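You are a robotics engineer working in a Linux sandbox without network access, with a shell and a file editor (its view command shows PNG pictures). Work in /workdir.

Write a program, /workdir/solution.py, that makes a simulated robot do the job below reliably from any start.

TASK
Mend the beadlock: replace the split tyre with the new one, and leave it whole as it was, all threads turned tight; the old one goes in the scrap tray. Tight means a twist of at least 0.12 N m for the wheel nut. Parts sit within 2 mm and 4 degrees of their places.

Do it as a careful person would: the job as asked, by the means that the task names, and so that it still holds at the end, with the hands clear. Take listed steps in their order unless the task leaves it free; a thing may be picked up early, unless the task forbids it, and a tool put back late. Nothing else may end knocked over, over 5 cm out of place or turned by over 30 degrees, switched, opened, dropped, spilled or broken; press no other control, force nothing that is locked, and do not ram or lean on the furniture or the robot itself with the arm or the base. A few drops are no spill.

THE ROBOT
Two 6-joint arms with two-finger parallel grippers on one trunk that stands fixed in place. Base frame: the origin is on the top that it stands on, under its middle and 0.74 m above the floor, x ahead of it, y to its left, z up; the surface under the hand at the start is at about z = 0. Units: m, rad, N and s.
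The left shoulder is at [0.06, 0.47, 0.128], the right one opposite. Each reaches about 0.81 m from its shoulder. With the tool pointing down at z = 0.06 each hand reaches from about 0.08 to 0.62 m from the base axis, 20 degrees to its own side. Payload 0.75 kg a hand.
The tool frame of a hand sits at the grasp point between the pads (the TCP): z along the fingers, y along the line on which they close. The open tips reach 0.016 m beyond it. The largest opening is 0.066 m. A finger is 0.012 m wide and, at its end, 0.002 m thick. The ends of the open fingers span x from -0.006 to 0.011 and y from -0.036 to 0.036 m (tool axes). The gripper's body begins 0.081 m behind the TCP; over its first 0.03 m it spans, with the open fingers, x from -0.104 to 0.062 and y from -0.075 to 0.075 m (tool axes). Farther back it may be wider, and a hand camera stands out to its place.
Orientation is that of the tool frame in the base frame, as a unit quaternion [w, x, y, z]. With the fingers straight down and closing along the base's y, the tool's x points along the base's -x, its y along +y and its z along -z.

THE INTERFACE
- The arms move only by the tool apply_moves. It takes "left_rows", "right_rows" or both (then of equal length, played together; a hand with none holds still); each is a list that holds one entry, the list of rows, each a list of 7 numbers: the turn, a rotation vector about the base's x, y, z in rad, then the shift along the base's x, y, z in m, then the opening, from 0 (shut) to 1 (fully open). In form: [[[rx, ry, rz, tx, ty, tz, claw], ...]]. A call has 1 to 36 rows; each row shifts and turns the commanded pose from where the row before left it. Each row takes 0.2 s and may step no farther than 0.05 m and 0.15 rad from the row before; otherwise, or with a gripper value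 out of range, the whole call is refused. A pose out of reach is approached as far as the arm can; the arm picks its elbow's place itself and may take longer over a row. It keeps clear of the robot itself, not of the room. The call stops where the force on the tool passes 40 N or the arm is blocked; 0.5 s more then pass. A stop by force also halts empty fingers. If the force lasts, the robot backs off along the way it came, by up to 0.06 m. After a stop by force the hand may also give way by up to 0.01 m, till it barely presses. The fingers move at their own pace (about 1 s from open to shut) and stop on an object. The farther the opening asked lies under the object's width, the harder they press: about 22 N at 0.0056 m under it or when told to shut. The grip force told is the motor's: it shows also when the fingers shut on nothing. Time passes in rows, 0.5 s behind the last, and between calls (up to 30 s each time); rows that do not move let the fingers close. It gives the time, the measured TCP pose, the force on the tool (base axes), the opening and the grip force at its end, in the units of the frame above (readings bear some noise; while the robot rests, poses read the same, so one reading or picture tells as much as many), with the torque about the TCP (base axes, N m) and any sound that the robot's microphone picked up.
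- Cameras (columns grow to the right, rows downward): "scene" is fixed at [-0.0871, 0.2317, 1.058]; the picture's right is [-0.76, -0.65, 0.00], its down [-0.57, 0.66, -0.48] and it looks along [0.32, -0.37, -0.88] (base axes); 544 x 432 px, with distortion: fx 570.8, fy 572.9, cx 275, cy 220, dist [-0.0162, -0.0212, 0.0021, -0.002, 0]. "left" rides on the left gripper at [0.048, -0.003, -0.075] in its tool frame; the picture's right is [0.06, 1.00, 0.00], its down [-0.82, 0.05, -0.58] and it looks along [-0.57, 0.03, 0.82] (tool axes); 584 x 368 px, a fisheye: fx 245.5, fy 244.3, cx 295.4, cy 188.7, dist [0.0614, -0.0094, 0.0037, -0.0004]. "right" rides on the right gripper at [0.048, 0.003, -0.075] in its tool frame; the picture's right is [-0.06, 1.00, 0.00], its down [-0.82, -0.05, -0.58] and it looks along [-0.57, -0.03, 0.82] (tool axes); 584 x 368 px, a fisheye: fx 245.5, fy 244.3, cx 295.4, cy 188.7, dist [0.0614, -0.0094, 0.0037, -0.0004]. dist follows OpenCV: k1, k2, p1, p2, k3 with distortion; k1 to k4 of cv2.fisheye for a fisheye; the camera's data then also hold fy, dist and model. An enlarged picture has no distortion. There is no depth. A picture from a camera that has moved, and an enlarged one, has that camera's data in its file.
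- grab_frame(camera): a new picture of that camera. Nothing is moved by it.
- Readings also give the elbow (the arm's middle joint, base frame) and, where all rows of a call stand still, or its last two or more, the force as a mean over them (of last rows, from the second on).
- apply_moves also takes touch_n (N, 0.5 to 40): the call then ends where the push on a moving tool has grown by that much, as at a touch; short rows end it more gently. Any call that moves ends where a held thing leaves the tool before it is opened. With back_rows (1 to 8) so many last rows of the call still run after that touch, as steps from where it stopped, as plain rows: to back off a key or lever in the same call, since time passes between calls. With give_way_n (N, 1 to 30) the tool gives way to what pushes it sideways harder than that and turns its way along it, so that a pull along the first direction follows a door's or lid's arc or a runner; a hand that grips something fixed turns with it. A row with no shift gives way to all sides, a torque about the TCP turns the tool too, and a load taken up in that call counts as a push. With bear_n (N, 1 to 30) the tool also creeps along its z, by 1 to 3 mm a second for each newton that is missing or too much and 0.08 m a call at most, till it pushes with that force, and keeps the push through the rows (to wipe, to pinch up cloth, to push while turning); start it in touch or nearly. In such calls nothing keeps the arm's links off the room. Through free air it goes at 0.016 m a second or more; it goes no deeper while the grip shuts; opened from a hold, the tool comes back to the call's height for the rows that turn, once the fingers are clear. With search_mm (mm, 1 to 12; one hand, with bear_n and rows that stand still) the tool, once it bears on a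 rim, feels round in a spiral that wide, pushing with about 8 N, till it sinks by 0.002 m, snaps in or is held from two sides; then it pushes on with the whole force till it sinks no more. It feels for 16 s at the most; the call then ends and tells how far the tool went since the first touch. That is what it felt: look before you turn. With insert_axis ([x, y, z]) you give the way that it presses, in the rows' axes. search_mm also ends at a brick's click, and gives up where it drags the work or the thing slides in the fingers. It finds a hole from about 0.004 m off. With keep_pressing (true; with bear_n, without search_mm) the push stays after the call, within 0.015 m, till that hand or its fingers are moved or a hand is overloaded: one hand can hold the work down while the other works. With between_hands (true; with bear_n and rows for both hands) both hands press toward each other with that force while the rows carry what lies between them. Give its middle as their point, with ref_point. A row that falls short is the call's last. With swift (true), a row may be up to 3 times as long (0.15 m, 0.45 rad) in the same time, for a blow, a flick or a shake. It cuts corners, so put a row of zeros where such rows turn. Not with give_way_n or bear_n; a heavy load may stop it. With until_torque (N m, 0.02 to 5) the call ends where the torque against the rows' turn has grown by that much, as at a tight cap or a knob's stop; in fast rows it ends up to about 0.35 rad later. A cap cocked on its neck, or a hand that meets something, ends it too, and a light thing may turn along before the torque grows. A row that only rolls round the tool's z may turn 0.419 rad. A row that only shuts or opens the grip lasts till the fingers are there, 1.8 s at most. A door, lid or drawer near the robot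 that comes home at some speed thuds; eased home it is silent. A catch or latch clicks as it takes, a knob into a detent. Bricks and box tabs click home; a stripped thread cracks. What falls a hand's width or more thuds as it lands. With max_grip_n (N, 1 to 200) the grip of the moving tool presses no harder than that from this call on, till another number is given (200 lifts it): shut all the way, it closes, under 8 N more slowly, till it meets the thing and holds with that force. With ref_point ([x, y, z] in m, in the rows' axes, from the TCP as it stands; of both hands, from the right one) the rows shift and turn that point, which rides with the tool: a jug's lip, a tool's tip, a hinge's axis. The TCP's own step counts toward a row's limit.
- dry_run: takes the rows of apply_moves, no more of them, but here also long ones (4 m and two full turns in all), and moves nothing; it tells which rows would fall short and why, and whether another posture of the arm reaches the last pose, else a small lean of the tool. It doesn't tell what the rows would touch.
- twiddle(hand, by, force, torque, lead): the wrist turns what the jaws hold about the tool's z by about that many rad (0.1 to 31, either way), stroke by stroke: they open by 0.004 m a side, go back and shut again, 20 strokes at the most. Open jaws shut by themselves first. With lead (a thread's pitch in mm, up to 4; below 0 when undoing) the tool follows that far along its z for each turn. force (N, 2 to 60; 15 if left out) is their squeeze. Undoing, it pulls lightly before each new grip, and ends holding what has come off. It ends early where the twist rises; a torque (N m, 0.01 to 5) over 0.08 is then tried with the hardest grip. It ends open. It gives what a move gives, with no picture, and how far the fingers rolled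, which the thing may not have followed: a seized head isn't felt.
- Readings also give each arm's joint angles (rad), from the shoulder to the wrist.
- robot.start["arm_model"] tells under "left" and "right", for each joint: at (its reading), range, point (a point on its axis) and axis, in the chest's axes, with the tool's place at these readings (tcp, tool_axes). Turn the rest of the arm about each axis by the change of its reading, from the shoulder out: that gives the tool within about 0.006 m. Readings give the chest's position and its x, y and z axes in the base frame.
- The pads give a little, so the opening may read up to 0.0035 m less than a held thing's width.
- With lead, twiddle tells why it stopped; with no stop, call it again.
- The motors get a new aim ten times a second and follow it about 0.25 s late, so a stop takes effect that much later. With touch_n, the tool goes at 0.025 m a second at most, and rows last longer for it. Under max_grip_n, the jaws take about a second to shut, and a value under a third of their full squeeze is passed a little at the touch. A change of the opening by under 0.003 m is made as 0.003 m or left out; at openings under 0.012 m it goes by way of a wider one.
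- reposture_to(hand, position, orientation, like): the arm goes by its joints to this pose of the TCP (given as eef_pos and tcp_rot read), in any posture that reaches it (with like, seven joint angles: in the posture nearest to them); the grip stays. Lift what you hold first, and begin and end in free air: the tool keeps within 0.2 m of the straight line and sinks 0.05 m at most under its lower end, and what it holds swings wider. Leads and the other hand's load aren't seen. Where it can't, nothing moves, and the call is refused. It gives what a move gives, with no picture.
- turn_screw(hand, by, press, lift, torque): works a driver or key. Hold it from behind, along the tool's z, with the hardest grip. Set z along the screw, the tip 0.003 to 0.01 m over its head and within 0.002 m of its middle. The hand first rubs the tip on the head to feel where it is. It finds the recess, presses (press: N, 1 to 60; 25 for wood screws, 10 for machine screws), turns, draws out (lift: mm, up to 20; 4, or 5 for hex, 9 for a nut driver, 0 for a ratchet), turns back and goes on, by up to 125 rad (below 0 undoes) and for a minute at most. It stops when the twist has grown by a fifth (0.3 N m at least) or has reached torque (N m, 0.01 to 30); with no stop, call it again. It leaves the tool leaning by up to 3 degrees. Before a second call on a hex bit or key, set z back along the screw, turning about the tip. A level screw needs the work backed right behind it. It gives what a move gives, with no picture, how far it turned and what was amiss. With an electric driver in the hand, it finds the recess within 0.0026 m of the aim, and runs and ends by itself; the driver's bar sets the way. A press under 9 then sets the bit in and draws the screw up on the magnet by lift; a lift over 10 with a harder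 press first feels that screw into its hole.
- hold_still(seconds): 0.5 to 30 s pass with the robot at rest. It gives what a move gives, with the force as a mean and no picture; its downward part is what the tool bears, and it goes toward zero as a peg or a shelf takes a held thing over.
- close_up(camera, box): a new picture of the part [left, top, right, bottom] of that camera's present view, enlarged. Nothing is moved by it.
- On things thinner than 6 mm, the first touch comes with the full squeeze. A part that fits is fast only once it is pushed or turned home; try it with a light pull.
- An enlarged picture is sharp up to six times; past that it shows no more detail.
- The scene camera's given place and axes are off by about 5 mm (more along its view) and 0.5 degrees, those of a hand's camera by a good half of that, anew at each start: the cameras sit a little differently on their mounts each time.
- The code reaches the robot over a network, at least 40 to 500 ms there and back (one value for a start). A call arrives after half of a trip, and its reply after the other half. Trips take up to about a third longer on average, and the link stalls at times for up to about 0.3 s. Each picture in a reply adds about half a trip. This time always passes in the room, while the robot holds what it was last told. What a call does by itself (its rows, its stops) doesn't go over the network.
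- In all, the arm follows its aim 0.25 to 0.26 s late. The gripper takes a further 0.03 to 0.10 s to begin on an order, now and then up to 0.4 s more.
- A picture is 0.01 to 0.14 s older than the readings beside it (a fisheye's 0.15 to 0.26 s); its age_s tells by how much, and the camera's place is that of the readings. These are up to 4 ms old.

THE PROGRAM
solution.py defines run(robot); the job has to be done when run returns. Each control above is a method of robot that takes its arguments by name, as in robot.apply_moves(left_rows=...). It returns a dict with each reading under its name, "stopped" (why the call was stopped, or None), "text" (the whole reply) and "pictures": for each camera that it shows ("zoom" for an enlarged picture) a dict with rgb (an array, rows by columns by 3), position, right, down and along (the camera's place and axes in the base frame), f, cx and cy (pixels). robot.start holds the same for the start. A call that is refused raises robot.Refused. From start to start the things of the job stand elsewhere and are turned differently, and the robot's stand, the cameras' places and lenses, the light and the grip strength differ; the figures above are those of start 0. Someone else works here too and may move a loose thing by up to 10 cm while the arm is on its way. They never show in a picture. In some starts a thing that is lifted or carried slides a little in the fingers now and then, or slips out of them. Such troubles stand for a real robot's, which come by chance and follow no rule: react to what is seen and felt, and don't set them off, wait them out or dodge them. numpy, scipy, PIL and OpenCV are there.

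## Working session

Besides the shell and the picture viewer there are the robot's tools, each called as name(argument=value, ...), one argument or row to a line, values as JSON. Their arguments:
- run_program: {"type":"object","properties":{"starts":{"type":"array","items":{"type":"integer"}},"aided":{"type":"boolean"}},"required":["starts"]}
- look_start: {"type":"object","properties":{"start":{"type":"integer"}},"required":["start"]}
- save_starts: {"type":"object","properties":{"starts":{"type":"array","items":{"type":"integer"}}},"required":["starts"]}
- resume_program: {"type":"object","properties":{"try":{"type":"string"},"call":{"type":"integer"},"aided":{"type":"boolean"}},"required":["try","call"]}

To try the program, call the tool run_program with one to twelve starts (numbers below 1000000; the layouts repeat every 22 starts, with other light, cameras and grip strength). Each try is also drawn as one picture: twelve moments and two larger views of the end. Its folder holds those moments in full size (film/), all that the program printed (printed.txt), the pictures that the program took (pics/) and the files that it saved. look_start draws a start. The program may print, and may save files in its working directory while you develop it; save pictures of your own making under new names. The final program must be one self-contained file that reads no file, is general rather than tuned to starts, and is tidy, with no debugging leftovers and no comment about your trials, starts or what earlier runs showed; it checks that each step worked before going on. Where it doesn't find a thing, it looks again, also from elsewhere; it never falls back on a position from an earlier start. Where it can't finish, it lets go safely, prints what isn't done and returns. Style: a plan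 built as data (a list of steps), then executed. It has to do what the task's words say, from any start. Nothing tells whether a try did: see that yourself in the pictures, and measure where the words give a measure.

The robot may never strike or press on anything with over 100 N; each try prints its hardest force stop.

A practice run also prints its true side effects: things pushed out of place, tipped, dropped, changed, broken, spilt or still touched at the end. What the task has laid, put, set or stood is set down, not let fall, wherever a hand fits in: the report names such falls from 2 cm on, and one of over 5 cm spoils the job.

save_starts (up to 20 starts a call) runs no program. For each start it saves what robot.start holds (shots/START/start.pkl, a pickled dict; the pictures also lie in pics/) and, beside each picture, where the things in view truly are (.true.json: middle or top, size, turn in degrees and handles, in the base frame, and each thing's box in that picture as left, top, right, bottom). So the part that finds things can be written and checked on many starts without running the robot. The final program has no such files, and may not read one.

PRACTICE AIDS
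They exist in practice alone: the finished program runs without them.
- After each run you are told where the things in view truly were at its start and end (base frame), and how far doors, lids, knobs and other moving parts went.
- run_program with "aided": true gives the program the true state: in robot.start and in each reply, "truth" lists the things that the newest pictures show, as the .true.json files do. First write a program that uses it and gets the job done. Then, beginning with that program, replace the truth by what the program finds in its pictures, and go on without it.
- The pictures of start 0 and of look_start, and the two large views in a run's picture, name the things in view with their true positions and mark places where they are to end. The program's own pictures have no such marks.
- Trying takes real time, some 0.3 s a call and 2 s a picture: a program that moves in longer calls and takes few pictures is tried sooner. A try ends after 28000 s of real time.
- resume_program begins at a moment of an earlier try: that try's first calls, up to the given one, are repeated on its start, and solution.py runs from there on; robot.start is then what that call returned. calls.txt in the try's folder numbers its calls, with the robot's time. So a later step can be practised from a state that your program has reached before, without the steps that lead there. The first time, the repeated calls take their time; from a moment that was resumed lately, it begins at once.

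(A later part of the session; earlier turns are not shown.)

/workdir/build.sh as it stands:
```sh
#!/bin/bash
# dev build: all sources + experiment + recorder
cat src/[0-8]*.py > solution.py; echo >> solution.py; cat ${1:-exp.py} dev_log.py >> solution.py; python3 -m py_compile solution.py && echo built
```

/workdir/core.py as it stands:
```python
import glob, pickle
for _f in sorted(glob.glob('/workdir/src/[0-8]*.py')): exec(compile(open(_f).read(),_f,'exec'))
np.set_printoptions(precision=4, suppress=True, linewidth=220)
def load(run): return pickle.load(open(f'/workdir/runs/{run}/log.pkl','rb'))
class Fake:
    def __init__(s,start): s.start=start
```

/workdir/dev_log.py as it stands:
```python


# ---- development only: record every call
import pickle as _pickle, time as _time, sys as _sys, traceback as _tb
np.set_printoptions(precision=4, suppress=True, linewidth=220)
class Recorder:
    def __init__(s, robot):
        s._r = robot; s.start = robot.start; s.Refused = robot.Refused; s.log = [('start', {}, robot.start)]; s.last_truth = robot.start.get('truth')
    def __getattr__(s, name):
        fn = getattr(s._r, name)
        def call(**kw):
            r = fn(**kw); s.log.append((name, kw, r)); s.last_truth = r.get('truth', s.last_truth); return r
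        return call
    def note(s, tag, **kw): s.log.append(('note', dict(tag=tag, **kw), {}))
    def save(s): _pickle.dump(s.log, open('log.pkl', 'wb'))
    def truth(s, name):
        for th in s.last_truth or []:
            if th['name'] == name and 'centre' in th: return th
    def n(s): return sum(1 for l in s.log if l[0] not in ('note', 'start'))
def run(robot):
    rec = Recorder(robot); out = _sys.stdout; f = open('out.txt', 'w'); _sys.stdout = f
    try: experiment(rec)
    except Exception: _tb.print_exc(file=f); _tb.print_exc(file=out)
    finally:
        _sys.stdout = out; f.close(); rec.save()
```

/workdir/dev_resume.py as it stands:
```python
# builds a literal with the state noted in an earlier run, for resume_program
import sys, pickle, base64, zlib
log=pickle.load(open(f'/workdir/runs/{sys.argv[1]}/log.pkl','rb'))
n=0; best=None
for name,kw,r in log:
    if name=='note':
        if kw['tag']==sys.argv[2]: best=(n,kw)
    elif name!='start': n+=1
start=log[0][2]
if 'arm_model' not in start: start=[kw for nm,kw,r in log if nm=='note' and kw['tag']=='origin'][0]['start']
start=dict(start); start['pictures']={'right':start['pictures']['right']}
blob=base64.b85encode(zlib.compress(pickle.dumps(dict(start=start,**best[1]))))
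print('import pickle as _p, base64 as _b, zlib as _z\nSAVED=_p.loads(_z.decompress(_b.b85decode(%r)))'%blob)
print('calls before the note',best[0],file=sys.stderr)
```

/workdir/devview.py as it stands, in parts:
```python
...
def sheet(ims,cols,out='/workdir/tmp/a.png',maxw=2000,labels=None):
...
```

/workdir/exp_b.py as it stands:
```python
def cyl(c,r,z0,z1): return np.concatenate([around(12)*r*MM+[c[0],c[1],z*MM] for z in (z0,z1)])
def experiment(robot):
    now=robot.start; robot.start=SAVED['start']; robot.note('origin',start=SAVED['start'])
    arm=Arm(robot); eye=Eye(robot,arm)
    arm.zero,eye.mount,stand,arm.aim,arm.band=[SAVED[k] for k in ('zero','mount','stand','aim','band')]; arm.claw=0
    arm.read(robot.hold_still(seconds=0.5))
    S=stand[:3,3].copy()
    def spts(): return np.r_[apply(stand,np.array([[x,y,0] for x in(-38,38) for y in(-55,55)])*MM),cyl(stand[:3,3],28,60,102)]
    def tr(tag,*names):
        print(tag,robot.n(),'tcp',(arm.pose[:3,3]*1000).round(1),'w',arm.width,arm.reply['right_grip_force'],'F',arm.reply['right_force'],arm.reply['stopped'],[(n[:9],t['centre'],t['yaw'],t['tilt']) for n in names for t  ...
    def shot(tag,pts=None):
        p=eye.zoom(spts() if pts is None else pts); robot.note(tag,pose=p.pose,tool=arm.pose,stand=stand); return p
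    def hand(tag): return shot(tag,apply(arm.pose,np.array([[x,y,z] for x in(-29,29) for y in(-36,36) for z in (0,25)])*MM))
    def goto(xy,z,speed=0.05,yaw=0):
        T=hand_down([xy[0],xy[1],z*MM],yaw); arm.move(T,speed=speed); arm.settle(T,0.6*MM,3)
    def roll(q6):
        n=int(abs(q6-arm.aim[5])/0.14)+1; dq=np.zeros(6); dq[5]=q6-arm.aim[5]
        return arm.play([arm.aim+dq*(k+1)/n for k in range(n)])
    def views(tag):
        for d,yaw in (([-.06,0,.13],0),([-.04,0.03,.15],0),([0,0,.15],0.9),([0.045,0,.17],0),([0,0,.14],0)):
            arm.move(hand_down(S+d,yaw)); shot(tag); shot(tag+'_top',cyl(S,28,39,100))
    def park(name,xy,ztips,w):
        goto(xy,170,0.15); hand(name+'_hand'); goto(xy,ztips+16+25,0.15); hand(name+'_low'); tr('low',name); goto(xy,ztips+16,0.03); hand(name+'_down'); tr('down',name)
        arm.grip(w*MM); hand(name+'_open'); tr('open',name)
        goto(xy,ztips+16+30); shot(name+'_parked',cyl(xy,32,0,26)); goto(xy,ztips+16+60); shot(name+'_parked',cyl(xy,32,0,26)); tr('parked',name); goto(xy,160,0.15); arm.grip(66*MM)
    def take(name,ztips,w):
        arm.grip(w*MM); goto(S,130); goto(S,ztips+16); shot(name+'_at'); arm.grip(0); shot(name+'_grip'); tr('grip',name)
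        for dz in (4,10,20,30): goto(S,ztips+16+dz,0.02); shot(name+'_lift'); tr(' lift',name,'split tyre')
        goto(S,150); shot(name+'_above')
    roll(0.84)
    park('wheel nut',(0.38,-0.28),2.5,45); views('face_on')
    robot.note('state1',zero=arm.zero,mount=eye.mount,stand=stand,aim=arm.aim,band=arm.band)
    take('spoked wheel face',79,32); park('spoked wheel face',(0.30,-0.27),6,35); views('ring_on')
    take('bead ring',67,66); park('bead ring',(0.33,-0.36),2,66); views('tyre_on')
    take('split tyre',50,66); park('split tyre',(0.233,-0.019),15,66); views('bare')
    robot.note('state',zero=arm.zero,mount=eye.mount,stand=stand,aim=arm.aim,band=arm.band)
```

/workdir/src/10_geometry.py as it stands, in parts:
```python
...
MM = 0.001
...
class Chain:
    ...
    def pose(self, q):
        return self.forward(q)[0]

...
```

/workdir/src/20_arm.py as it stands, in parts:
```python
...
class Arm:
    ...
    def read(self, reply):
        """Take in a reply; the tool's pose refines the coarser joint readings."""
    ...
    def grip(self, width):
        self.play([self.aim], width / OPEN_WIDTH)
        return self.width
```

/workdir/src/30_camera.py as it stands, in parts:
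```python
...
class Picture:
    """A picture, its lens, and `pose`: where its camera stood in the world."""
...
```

resume_program(
  try="012_start0",
  call=120,
  aided=true,
)

```text
start 0: the program ran to its end; ended at 671 s after 257 calls; force stops 0; side effects: none; picture: runs/013_start0/film.png
truly, at the start (base frame, m): new tyre middle [0.179, -0.24, 0.013], turned -150.0 degrees; bead ring middle [0.347, -0.15, 0.069], turned -90.0 degrees; spoked wheel face middle [0.347, -0.15, 0.08], turned -90.0 degrees; wheel nut middle [0.347, -0.15, 0.094], turned -90.0 degrees; split tyre middle [0.347, -0.15, 0.052], turned -90.0 degrees; scrap tray top [0.226, -0.016, 0.004], turned -92.0 degrees; white plug middle [0.339, 0.429, 0.005], turned -90.0 degrees; blue plug middle [0.339, 0.371, 0.006], turned -90.0 degrees; blue lead middle [0.242, 0.345, 0.003]; blue plug middle [0.339, 0.319, 0.006], turned -90.0 degrees; wiring chart middle [0.606, 0.48, 0.133], turned -90.0 degrees; red plug middle [0.339, 0.261, 0.006], turned -90.0 degrees; red lead middle [0.242, 0.235, 0.003]; red plug middle [0.339, 0.209, 0.006], turned -90.0 degrees; wheel leaflet middle [0.602, -0.112, 0.133], turned -92.0 degrees; scrap tray middle [0.226, -0.016, 0.015], turned -92.0 degrees
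truly, at the end (base frame, m): new tyre middle [0.179, -0.24, 0.013], turned -150.0 degrees; bead ring middle [0.327, -0.357, 0.004], turned -89.0 degrees; spoked wheel face middle [0.297, -0.267, 0.007], turned -90.0 degrees; wheel nut middle [0.376, -0.276, 0.008], turned -78.0 degrees; split tyre middle [0.228, -0.017, 0.017], turned -90.0 degrees; scrap tray top [0.226, -0.016, 0.004], turned -92.0 degrees; scrap tray middle [0.226, -0.016, 0.015], turned -92.0 degrees; wheel leaflet middle [0.602, -0.112, 0.133], turned -92.0 degrees; white plug middle [0.339, 0.429, 0.005], turned -90.0 degrees; blue plug middle [0.339, 0.371, 0.006], turned -90.0 degrees; blue lead middle [0.242, 0.345, 0.003]; blue plug middle [0.339, 0.319, 0.006], turned -90.0 degrees; red plug middle [0.339, 0.209, 0.006], turned -90.0 degrees; wiring chart middle [0.606, 0.48, 0.133], turned -90.0 degrees; red plug middle [0.339, 0.261, 0.006], turned -90.0 degrees; red lead middle [0.242, 0.235, 0.003]
```

```bash
cd /workdir && cat runs/013_start0/out.txt | cut -c1-230; cat > notes.py <<'EOF'
from devview import *
import sys
def noted(run):
    out=[]; last=None; truth=None
    for name,kw,r in load(run):
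        if r.get('pictures') and name in('close_up','grab_frame'): last=list(r['pictures'].values())[0]; truth=r.get('truth')
        if name=='note' and 'pose' in kw and last is not None:
            p=Picture(last); p.pose=kw['pose']; p.tag=kw['tag']; p.kw=kw; p.truth=truth; out.append(p)
    return out
if __name__=='__main__':
    ps=[p for p in noted(sys.argv[1]) if any(p.tag==t or (t.endswith('*') and p.tag.startswith(t[:-1])) for t in sys.argv[3:])]
    sheet([p.rgb for p in ps],int(sys.argv[2]),labels=[p.tag for p in ps])
EOF
python3 notes.py 013_start0 5 face_on_top ring_on_top tyre_on_top bare_top
```

```text
low 10 tcp [ 380.1 -279.5   43.4] w 0.0267 22.4 F [-0.9, -1.8, -3.5] None [('wheel nut', [0.376, -0.275, 0.033], -77.0, 2)]
down 15 tcp [ 379.7 -279.8   18.9] w 0.0267 22.0 F [0.1, 0.3, -1.5] None [('wheel nut', [0.376, -0.276, 0.008], -78.0, 2)]
open 17 tcp [ 379.5 -279.4   18.9] w 0.0446 0.1 F [-0.9, -0.3, -1.0] None [('wheel nut', [0.376, -0.276, 0.008], -78.0, 0)]
parked 27 tcp [ 379.5 -279.8   76.9] w 0.0446 0.0 F [1.6, 0.2, -0.4] None [('wheel nut', [0.376, -0.276, 0.008], -78.0, 0)]
grip 58 tcp [ 351.6 -154.1   95.2] w 0.0186 22.7 F [2.9, 1.9, 0.0] None [('spoked wh', [0.347, -0.15, 0.08], -89.0, 0)]
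 lift 63 tcp [ 352.3 -153.5  100.9] w 0.0186 21.5 F [1.8, 2.0, 0.7] None [('spoked wh', [0.348, -0.15, 0.085], -90.0, 0), ('split tyr', [0.347, -0.15, 0.052], -90.0, 0)]
 lift 65 tcp [ 351.8 -154.1  105. ] w 0.0186 21.5 F [-1.4, 0.2, -3.2] None [('spoked wh', [0.347, -0.15, 0.09], -90.0, 0), ('split tyr', [0.347, -0.15, 0.052], -90.0, 0)]
 lift 68 tcp [ 352.4 -154.1  115.5] w 0.0186 22.3 F [1.1, 1.4, -0.9] None [('spoked wh', [0.348, -0.15, 0.1], -89.0, 0), ('split tyr', [0.347, -0.15, 0.052], -90.0, 0)]
 lift 70 tcp [ 352.  -154.4  124.7] w 0.0186 22.1 F [2.7, 3.3, 0.7] None [('spoked wh', [0.347, -0.15, 0.109], -89.0, 0), ('split tyr', [0.347, -0.15, 0.052], -90.0, 0)]
low 82 tcp [ 299.6 -269.5   46.4] w 0.0186 21.9 F [1.9, 2.1, -0.4] None [('spoked wh', [0.296, -0.267, 0.031], -90.0, 0)]
down 87 tcp [ 300.5 -269.8   22.2] w 0.0186 21.9 F [0.6, 0.1, 1.7] None [('spoked wh', [0.297, -0.267, 0.007], -90.0, 0)]
open 89 tcp [ 300.7 -269.7   22.4] w 0.0347 0.1 F [-2.0, -2.1, -1.8] None [('spoked wh', [0.297, -0.267, 0.007], -90.0, 0)]
parked 98 tcp [ 299.8 -270.3   82. ] w 0.0347 0.1 F [-0.9, -1.5, -1.8] None [('spoked wh', [0.297, -0.267, 0.007], -90.0, 0)]
grip 127 tcp [ 351.8 -154.2   83. ] w 0.0505 22.0 F [-1.2, -1.0, 0.4] None [('bead ring', [0.347, -0.15, 0.069], -89.0, 0)]
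 lift 132 tcp [ 352.1 -153.6   88.1] w 0.0505 22.3 F [4.0, 2.6, 0.6] None [('bead ring', [0.348, -0.15, 0.074], -89.0, 0), ('split tyr', [0.347, -0.15, 0.052], -90.0, 0)]
 lift 134 tcp [ 351.4 -153.5   92.8] w 0.0505 21.7 F [4.7, 5.6, 1.2] None [('bead ring', [0.347, -0.15, 0.079], -89.0, 0), ('split tyr', [0.347, -0.15, 0.052], -90.0, 0)]
 lift 136 tcp [ 352.5 -153.5  102.8] w 0.0505 22.3 F [4.1, 4.6, 0.9] None [('bead ring', [0.348, -0.15, 0.089], -89.0, 0), ('split tyr', [0.347, -0.15, 0.052], -90.0, 0)]
 lift 138 tcp [ 352.2 -154.3  113.4] w 0.0505 22.2 F [1.5, 0.5, 0.5] None [('bead ring', [0.347, -0.15, 0.1], -89.0, 0), ('split tyr', [0.347, -0.15, 0.052], -90.0, 0)]
low 152 tcp [ 329.9 -359.7   43.8] w 0.0505 22.0 F [-1.7, 1.5, 0.3] None [('bead ring', [0.327, -0.356, 0.031], -89.0, 1)]
down 156 tcp [ 330.  -360.6   17.3] w 0.0505 22.2 F [2.5, 0.1, -1.5] None [('bead ring', [0.327, -0.357, 0.004], -89.0, 0)]
open 158 tcp [ 330.5 -360.1   17.5] w 0.0654 0.1 F [2.8, 0.8, -1.2] None [('bead ring', [0.327, -0.357, 0.004], -89.0, 0)]
parked 166 tcp [ 329.2 -359.9   78.5] w 0.0654 0.1 F [-1.1, -0.7, -1.8] None [('bead ring', [0.327, -0.357, 0.004], -89.0, 0)]
grip 196 tcp [ 352.1 -154.    67.3] w 0.0561 22.0 F [-5.5, -5.3, -0.5] None [('split tyr', [0.347, -0.15, 0.053], -90.0, 0)]
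 lift 199 tcp [ 352.2 -153.6   70.4] w 0.0561 21.7 F [4.9, 4.5, 0.1] None [('split tyr', [0.347, -0.15, 0.056], -90.0, 0), ('split tyr', [0.347, -0.15, 0.056], -90.0, 0)]
 lift 202 tcp [ 351.6 -154.    76.4] w 0.0561 22.2 F [-3.9, -3.3, -5.6] None [('split tyr', [0.347, -0.15, 0.062], -90.0, 0), ('split tyr', [0.347, -0.15, 0.062], -90.0, 0)]
 lift 206 tcp [ 351.9 -154.3   85.7] w 0.0561 21.4 F [4.4, 4.4, 0.9] None [('split tyr', [0.347, -0.15, 0.071], -90.0, 0), ('split tyr', [0.347, -0.15, 0.071], -90.0, 0)]
 lift 211 tcp [ 351.5 -154.5   95.7] w 0.0561 21.5 F [-3.6, -4.2, -3.4] None [('split tyr', [0.347, -0.151, 0.081], -90.0, 0), ('split tyr', [0.347, -0.151, 0.081], -90.0, 0)]
low 221 tcp [233.1 -18.7  56.4] w 0.0561 21.6 F [3.6, 8.9, 0.8] None [('split tyr', [0.227, -0.017, 0.041], -90.0, 0)]
down 226 tcp [233.9 -19.4  33.4] w 0.0561 22.1 F [-0.8, -3.9, -1.5] None [('split tyr', [0.228, -0.018, 0.017], -90.0, 1)]
open 228 tcp [232.9 -18.7  33.1] w 0.066 0.0 F [-1.6, -4.2, -1.4] None [('split tyr', [0.228, -0.017, 0.017], -90.0, 0)]
parked 237 tcp [233.  -18.6  91.4] w 0.066 0.1 F [-1.2, -4.1, -1.9] None [('split tyr', [0.228, -0.017, 0.017], -90.0, 0)]
```

View /workdir/tmp/a.png

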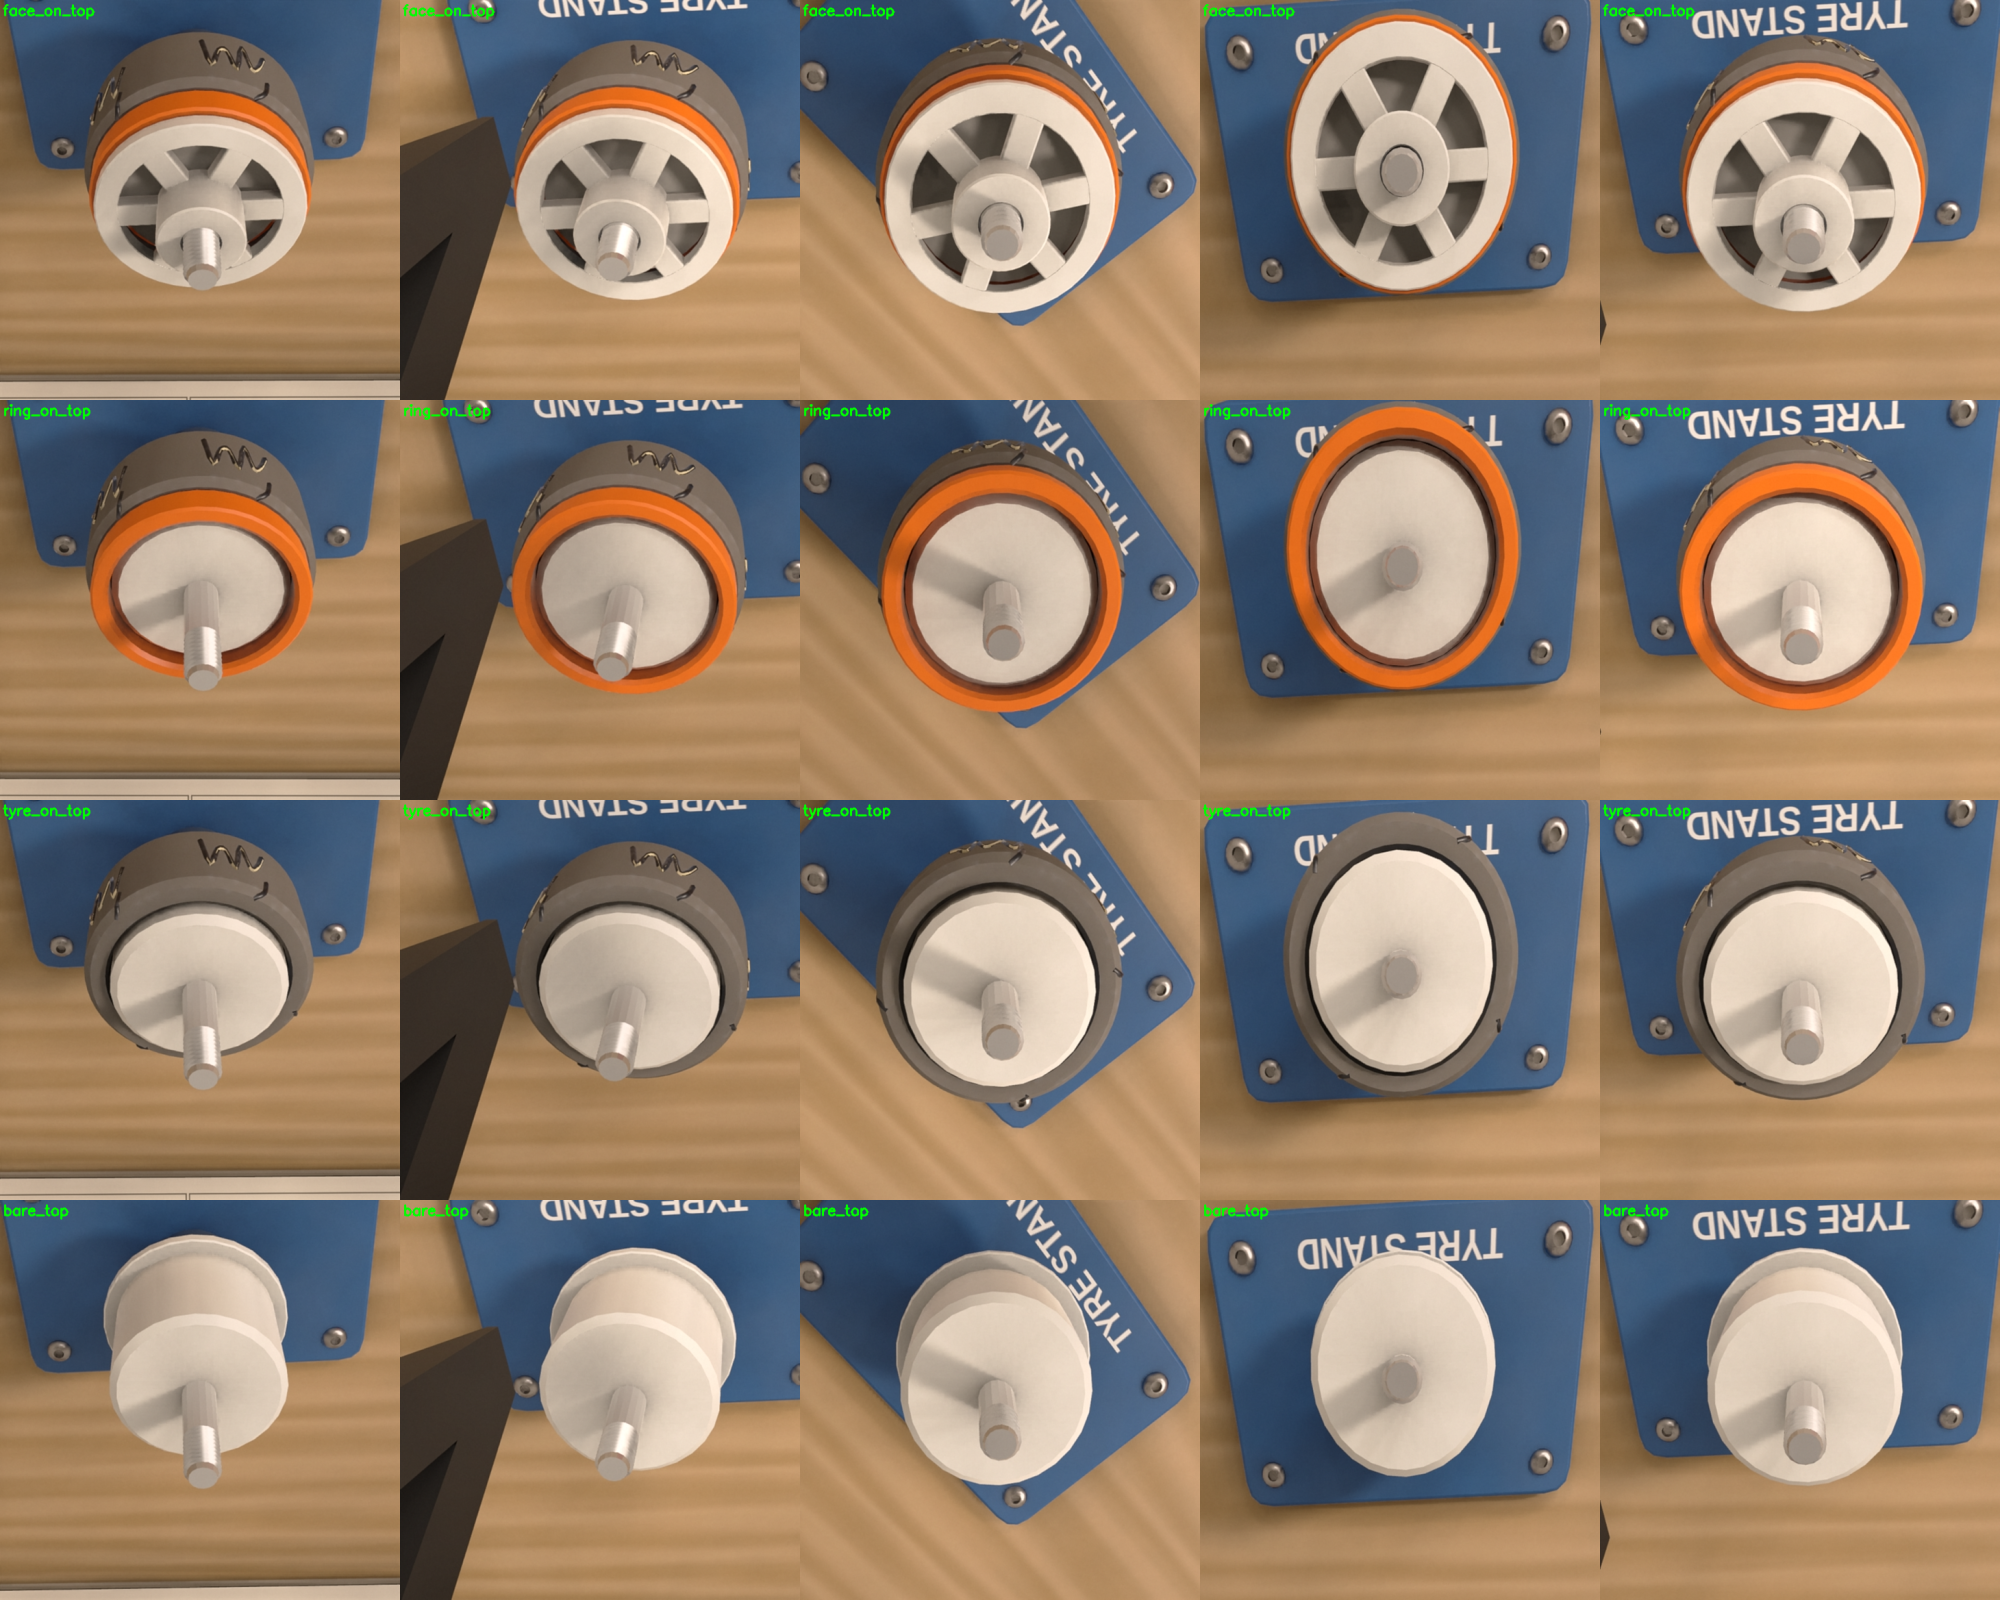

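```bash
cd /workdir && python3 - <<'EOF'
from notes import *
ps=noted('013_start0')
sel=[]
for n in ('wheel nut','spoked wheel face','bead ring','split tyre'):
    g=lambda t:[p for p in ps if p.tag==n+t]
    row=[g('_hand')[0],g('_down')[0],g('_parked')[0]]
    row+= [g('_lift')[2],g('_lift')[3]] if g('_lift') else [g('_open')[0],g('_parked')[1]]
    sel+=row
sheet([p.rgb for p in sel],5,labels=[p.tag for p in sel])
EOF
```

```text
(no output)
```

View /workdir/tmp/a.png

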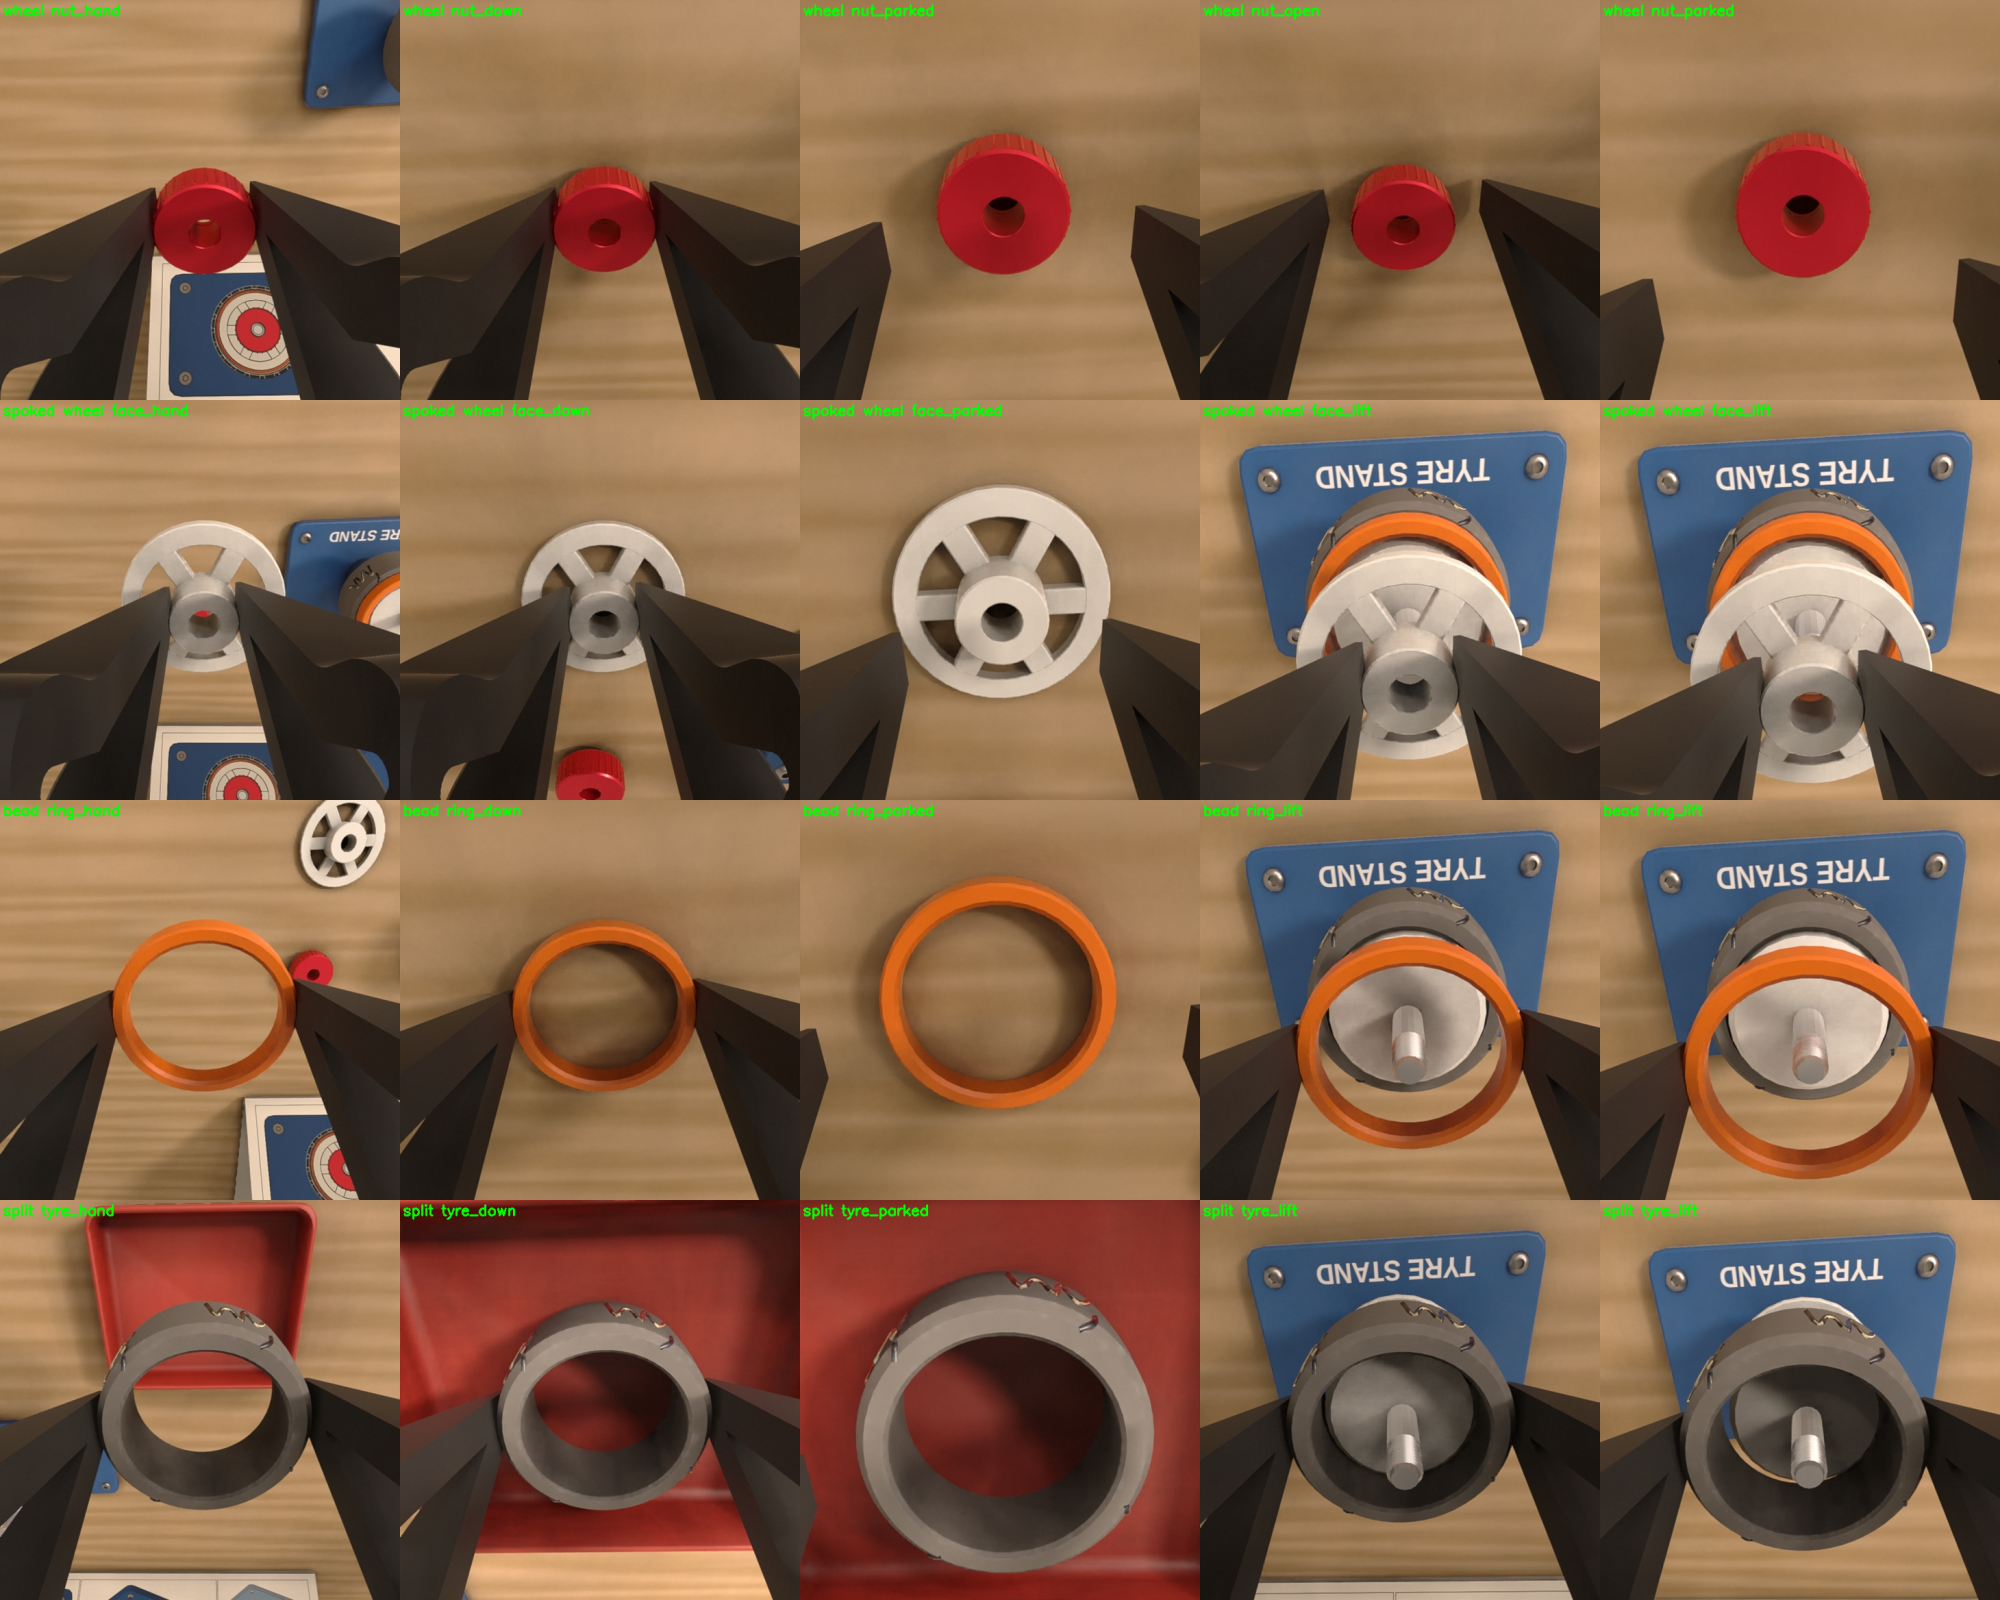

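```bash
cd /workdir && python3 dev_resume.py 013_start0 state > tmp/saved.py; tail -1 runs/013_start0/calls.txt; python3 - <<'EOF'
s=open('exp_b.py').read()
a=s.index("    roll(0.84)")
s=s[:a].replace("arm.claw=0","arm.claw=1")+'''    def fetch(name,xy,ztips,w):
        arm.grip(w*MM); goto(xy,150,0.15)
        for d,z in (((-.04,0),90),((0,0),100),((0,0),65)): goto(np.array(xy)+d,z,0.1); shot(name+'_see',cyl(xy,32,0,26))
        goto(xy,ztips+16); hand(name+'_at'); arm.grip(0); hand(name+'_grip'); tr('grip',name); goto(xy,60); goto(xy,150,0.15); hand(name+'_hand')
    def fit(name,seat,ztips,zover,w):
        goto(S,150,0.15); goto(S,zover+ztips+16); shot(name+'_over'); tr('over',name)
        c=np.array(robot.truth(name)['centre']); xy=arm.pose[:2,3]+(np.array([0.347,-0.15])-c[:2])
        for z in list(np.arange(zover-4,seat,-6))+[seat]:
            goto(xy,z+ztips+16,0.02); shot(name+'_in'); tr(' in %d'%z,name)
        if w: arm.grip(w*MM); goto(S,130); shot(name+'_on'); tr('on',name)
    fetch('new tyre',(0.183,-0.2415),11,66); fit('new tyre',39,11,76,66); views('new_on')
    fetch('bead ring',(0.330,-0.3606),2,66); fit('bead ring',65,2,76,66)
    fetch('spoked wheel face',(0.3005,-0.2698),6,35); fit('spoked wheel face',73,6,103,35)
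    fetch('wheel nut',(0.3797,-0.2798),2.5,45); goto(S,150,0.15); goto(S,103+18.5); shot('nut_over'); tr('over','wheel nut')
    robot.note('state',zero=arm.zero,mount=eye.mount,stand=stand,aim=arm.aim,band=arm.band)
'''
open('exp_c.py','w').write(s)
EOF
cat tmp/saved.py exp_c.py > tmp/e.py; ./build.sh tmp/e.py
```

```text
377 670.6 s close_up
builtTraceback (most recent call last):
  File "/workdir/dev_resume.py", line 11, in <module>
    start=dict(start); start['pictures']={'right':start['pictures']['right']}
                                                  ~~~~~~~~~~~~~~~~~^^^^^^^^^
KeyError: 'right'
```

```bash
cd /workdir && sed -i "s/^if 'arm_model' not in start: start=\(.*\)\[0\]\['start'\]/o=\1\nif o: start=o[0]['start']/" dev_resume.py && python3 dev_resume.py 013_start0 state > tmp/saved.py; cat tmp/saved.py exp_c.py > tmp/e.py; ./build.sh tmp/e.py
```

```text
builtcalls before the note 257
```

resume_program(
  try="013_start0",
  call=377,
  aided=true,
)

```text
start 0: the program ran to its end; ended at 1073 s after 245 calls; force stops 0; side effects: beadlock nut is still touched; picture: runs/014_start0/film.png
truly, at the start (base frame, m): new tyre middle [0.179, -0.24, 0.013], turned -150.0 degrees; bead ring middle [0.347, -0.15, 0.069], turned -90.0 degrees; spoked wheel face middle [0.347, -0.15, 0.08], turned -90.0 degrees; wheel nut middle [0.347, -0.15, 0.094], turned -90.0 degrees; split tyre middle [0.347, -0.15, 0.052], turned -90.0 degrees; scrap tray top [0.226, -0.016, 0.004], turned -92.0 degrees; white plug middle [0.339, 0.429, 0.005], turned -90.0 degrees; blue plug middle [0.339, 0.371, 0.006], turned -90.0 degrees; blue lead middle [0.242, 0.345, 0.003]; blue plug middle [0.339, 0.319, 0.006], turned -90.0 degrees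; wiring chart middle [0.606, 0.48, 0.133], turned -90.0 degrees; red plug middle [0.339, 0.261, 0.006], turned -90.0 degrees; red lead middle [0.242, 0.235, 0.003]; red plug middle [0.339, 0.209, 0.006], turned -90.0 degrees; wheel leaflet middle [0.602, -0.112, 0.133], turned -92.0 degrees; scrap tray middle [0.226, -0.016, 0.015], turned -92.0 degrees
truly, at the end (base frame, m): new tyre middle [0.348, -0.15, 0.052], turned -149.0 degrees; bead ring middle [0.347, -0.15, 0.069], turned -90.0 degrees; spoked wheel face middle [0.347, -0.15, 0.08], turned -90.0 degrees; wheel nut middle [0.346, -0.15, 0.11], turned -77.0 degrees; split tyre middle [0.229, -0.016, 0.017], turned -90.0 degrees; scrap tray top [0.226, -0.016, 0.004], turned -92.0 degrees; scrap tray middle [0.226, -0.016, 0.015], turned -92.0 degrees; wheel leaflet middle [0.602, -0.112, 0.133], turned -92.0 degrees; white plug middle [0.339, 0.429, 0.005], turned -90.0 degrees; blue plug middle [0.339, 0.371, 0.006], turned -90.0 degrees; blue lead middle [0.242, 0.345, 0.003]; blue plug middle [0.339, 0.319, 0.006], turned -90.0 degrees; red plug middle [0.339, 0.209, 0.006], turned -90.0 degrees; wiring chart middle [0.606, 0.48, 0.133], turned -90.0 degrees; red plug middle [0.339, 0.261, 0.006], turned -90.0 degrees; red lead middle [0.242, 0.235, 0.003]
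```

```bash
cd /workdir && cat runs/014_start0/out.txt | cut -c1-200; python3 notes.py 014_start0 5 'new tyre_see' 'new tyre_grip' 'new tyre_hand' 'new tyre_over' 'new tyre_on' 'bead ring_over' 'spoked wheel face_over' nut_over
```

```text
grip 23 tcp [ 183.3 -241.1   26.9] w 0.0561 22.2 F [0.6, 0.7, 0.4] None [('new tyre', [0.179, -0.24, 0.013], -150.0, 0)]
over 36 tcp [ 352.7 -153.3  102.6] w 0.0561 21.8 F [-1.4, -2.1, -2.1] None [('new tyre', [0.347, -0.15, 0.089], -149.0, 0)]
 in 72 38 tcp [ 353.1 -153.2   98.5] w 0.0561 21.5 F [-1.2, -2.3, -3.1] None [('new tyre', [0.347, -0.15, 0.085], -149.0, 0)]
 in 66 43 tcp [ 353.2 -153.2   92.9] w 0.0561 22.1 F [3.7, 3.5, 1.1] None [('new tyre', [0.348, -0.149, 0.08], -149.0, 0)]
 in 60 48 tcp [ 352.4 -153.4   86. ] w 0.0561 22.3 F [2.4, 3.9, -0.1] None [('new tyre', [0.347, -0.15, 0.073], -149.0, 0)]
 in 54 52 tcp [ 353.1 -153.1   81. ] w 0.0561 21.5 F [3.1, 3.9, 1.7] None [('new tyre', [0.348, -0.149, 0.067], -149.0, 0)]
 in 48 55 tcp [ 353.1 -152.8   75.5] w 0.0561 22.5 F [-3.9, -3.6, -2.1] None [('new tyre', [0.348, -0.149, 0.062], -149.0, 0)]
 in 42 57 tcp [ 353.  -153.2   68.9] w 0.0561 21.3 F [1.2, 1.5, -1.1] None [('new tyre', [0.348, -0.15, 0.055], -149.0, 0)]
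 in 39 59 tcp [ 352.9 -153.5   65.7] w 0.0561 22.0 F [1.4, 1.6, -1.1] None [('new tyre', [0.348, -0.15, 0.052], -149.0, 0)]
on 64 tcp [ 351.9 -154.2  130.1] w 0.066 0.1 F [2.1, 2.4, 0.1] None [('new tyre', [0.348, -0.15, 0.052], -149.0, 0)]
grip 104 tcp [ 330.6 -360.8   17.8] w 0.0505 22.1 F [-0.1, -1.0, -0.2] None [('bead ring', [0.328, -0.357, 0.004], -90.0, 0)]
over 122 tcp [ 353.  -154.4   94.2] w 0.0505 22.2 F [4.1, 4.2, 0.8] None [('bead ring', [0.349, -0.15, 0.08], -89.0, 0)]
 in 72 124 tcp [ 350.9 -154.2   89.8] w 0.0505 22.4 F [-1.5, -0.7, -1.7] None [('bead ring', [0.347, -0.151, 0.075], -90.0, 0)]
 in 66 127 tcp [ 351.4 -153.6   84. ] w 0.0505 21.8 F [0.8, 2.7, -3.0] None [('bead ring', [0.347, -0.15, 0.069], -90.0, 0)]
 in 65 130 tcp [ 351.2 -154.1   83.4] w 0.0505 22.0 F [-0.1, -0.3, -1.5] None [('bead ring', [0.347, -0.15, 0.069], -90.0, 0)]
on 134 tcp [ 352.4 -153.9  130.4] w 0.0654 0.0 F [-0.1, -0.5, -1.1] None [('bead ring', [0.347, -0.15, 0.069], -90.0, 0)]
grip 159 tcp [ 300.4 -269.7   22.1] w 0.0186 21.6 F [0.3, 0.6, 0.8] None [('spoked wh', [0.297, -0.267, 0.007], -89.0, 0)]
over 176 tcp [ 353.  -152.9  124.3] w 0.0186 22.0 F [4.8, 5.4, 1.2] None [('spoked wh', [0.348, -0.149, 0.109], -89.0, 0)]
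 in 99 181 tcp [ 352.8 -154.1  119.7] w 0.0186 21.6 F [5.3, 4.8, 1.3] None [('spoked wh', [0.348, -0.15, 0.104], -90.0, 0)]
 in 93 183 tcp [ 351.5 -153.8  114.6] w 0.0186 22.2 F [0.4, 0.9, -1.5] None [('spoked wh', [0.347, -0.15, 0.099], -90.0, 0)]
 in 87 187 tcp [ 352.2 -154.   109. ] w 0.0186 21.9 F [-0.4, 0.0, -3.5] None [('spoked wh', [0.347, -0.15, 0.094], -90.0, 1)]
 in 81 192 tcp [ 352.2 -153.8  101.8] w 0.0186 21.9 F [2.7, 3.2, 0.9] None [('spoked wh', [0.348, -0.15, 0.087], -90.0, 1)]
 in 75 194 tcp [ 352.2 -153.4   96.5] w 0.0186 21.9 F [3.4, 5.1, 2.2] None [('spoked wh', [0.348, -0.15, 0.082], -90.0, 0)]
 in 73 197 tcp [ 352.1 -153.9   95.3] w 0.0186 22.2 F [-1.0, -0.4, -1.7] None [('spoked wh', [0.348, -0.15, 0.08], -90.0, 0)]
on 203 tcp [ 352.6 -154.   129.8] w 0.0347 0.0 F [3.5, 3.9, 0.0] None [('spoked wh', [0.347, -0.15, 0.08], -90.0, 0)]
grip 230 tcp [ 380.4 -279.3   18.8] w 0.0267 22.0 F [-0.4, 0.1, 0.1] None [('wheel nut', [0.376, -0.275, 0.008], -77.0, 0)]
over 245 tcp [ 352.1 -153.8  122. ] w 0.0267 21.6 F [-0.4, 0.3, -1.1] None [('wheel nut', [0.346, -0.15, 0.11], -77.0, 0)]
```

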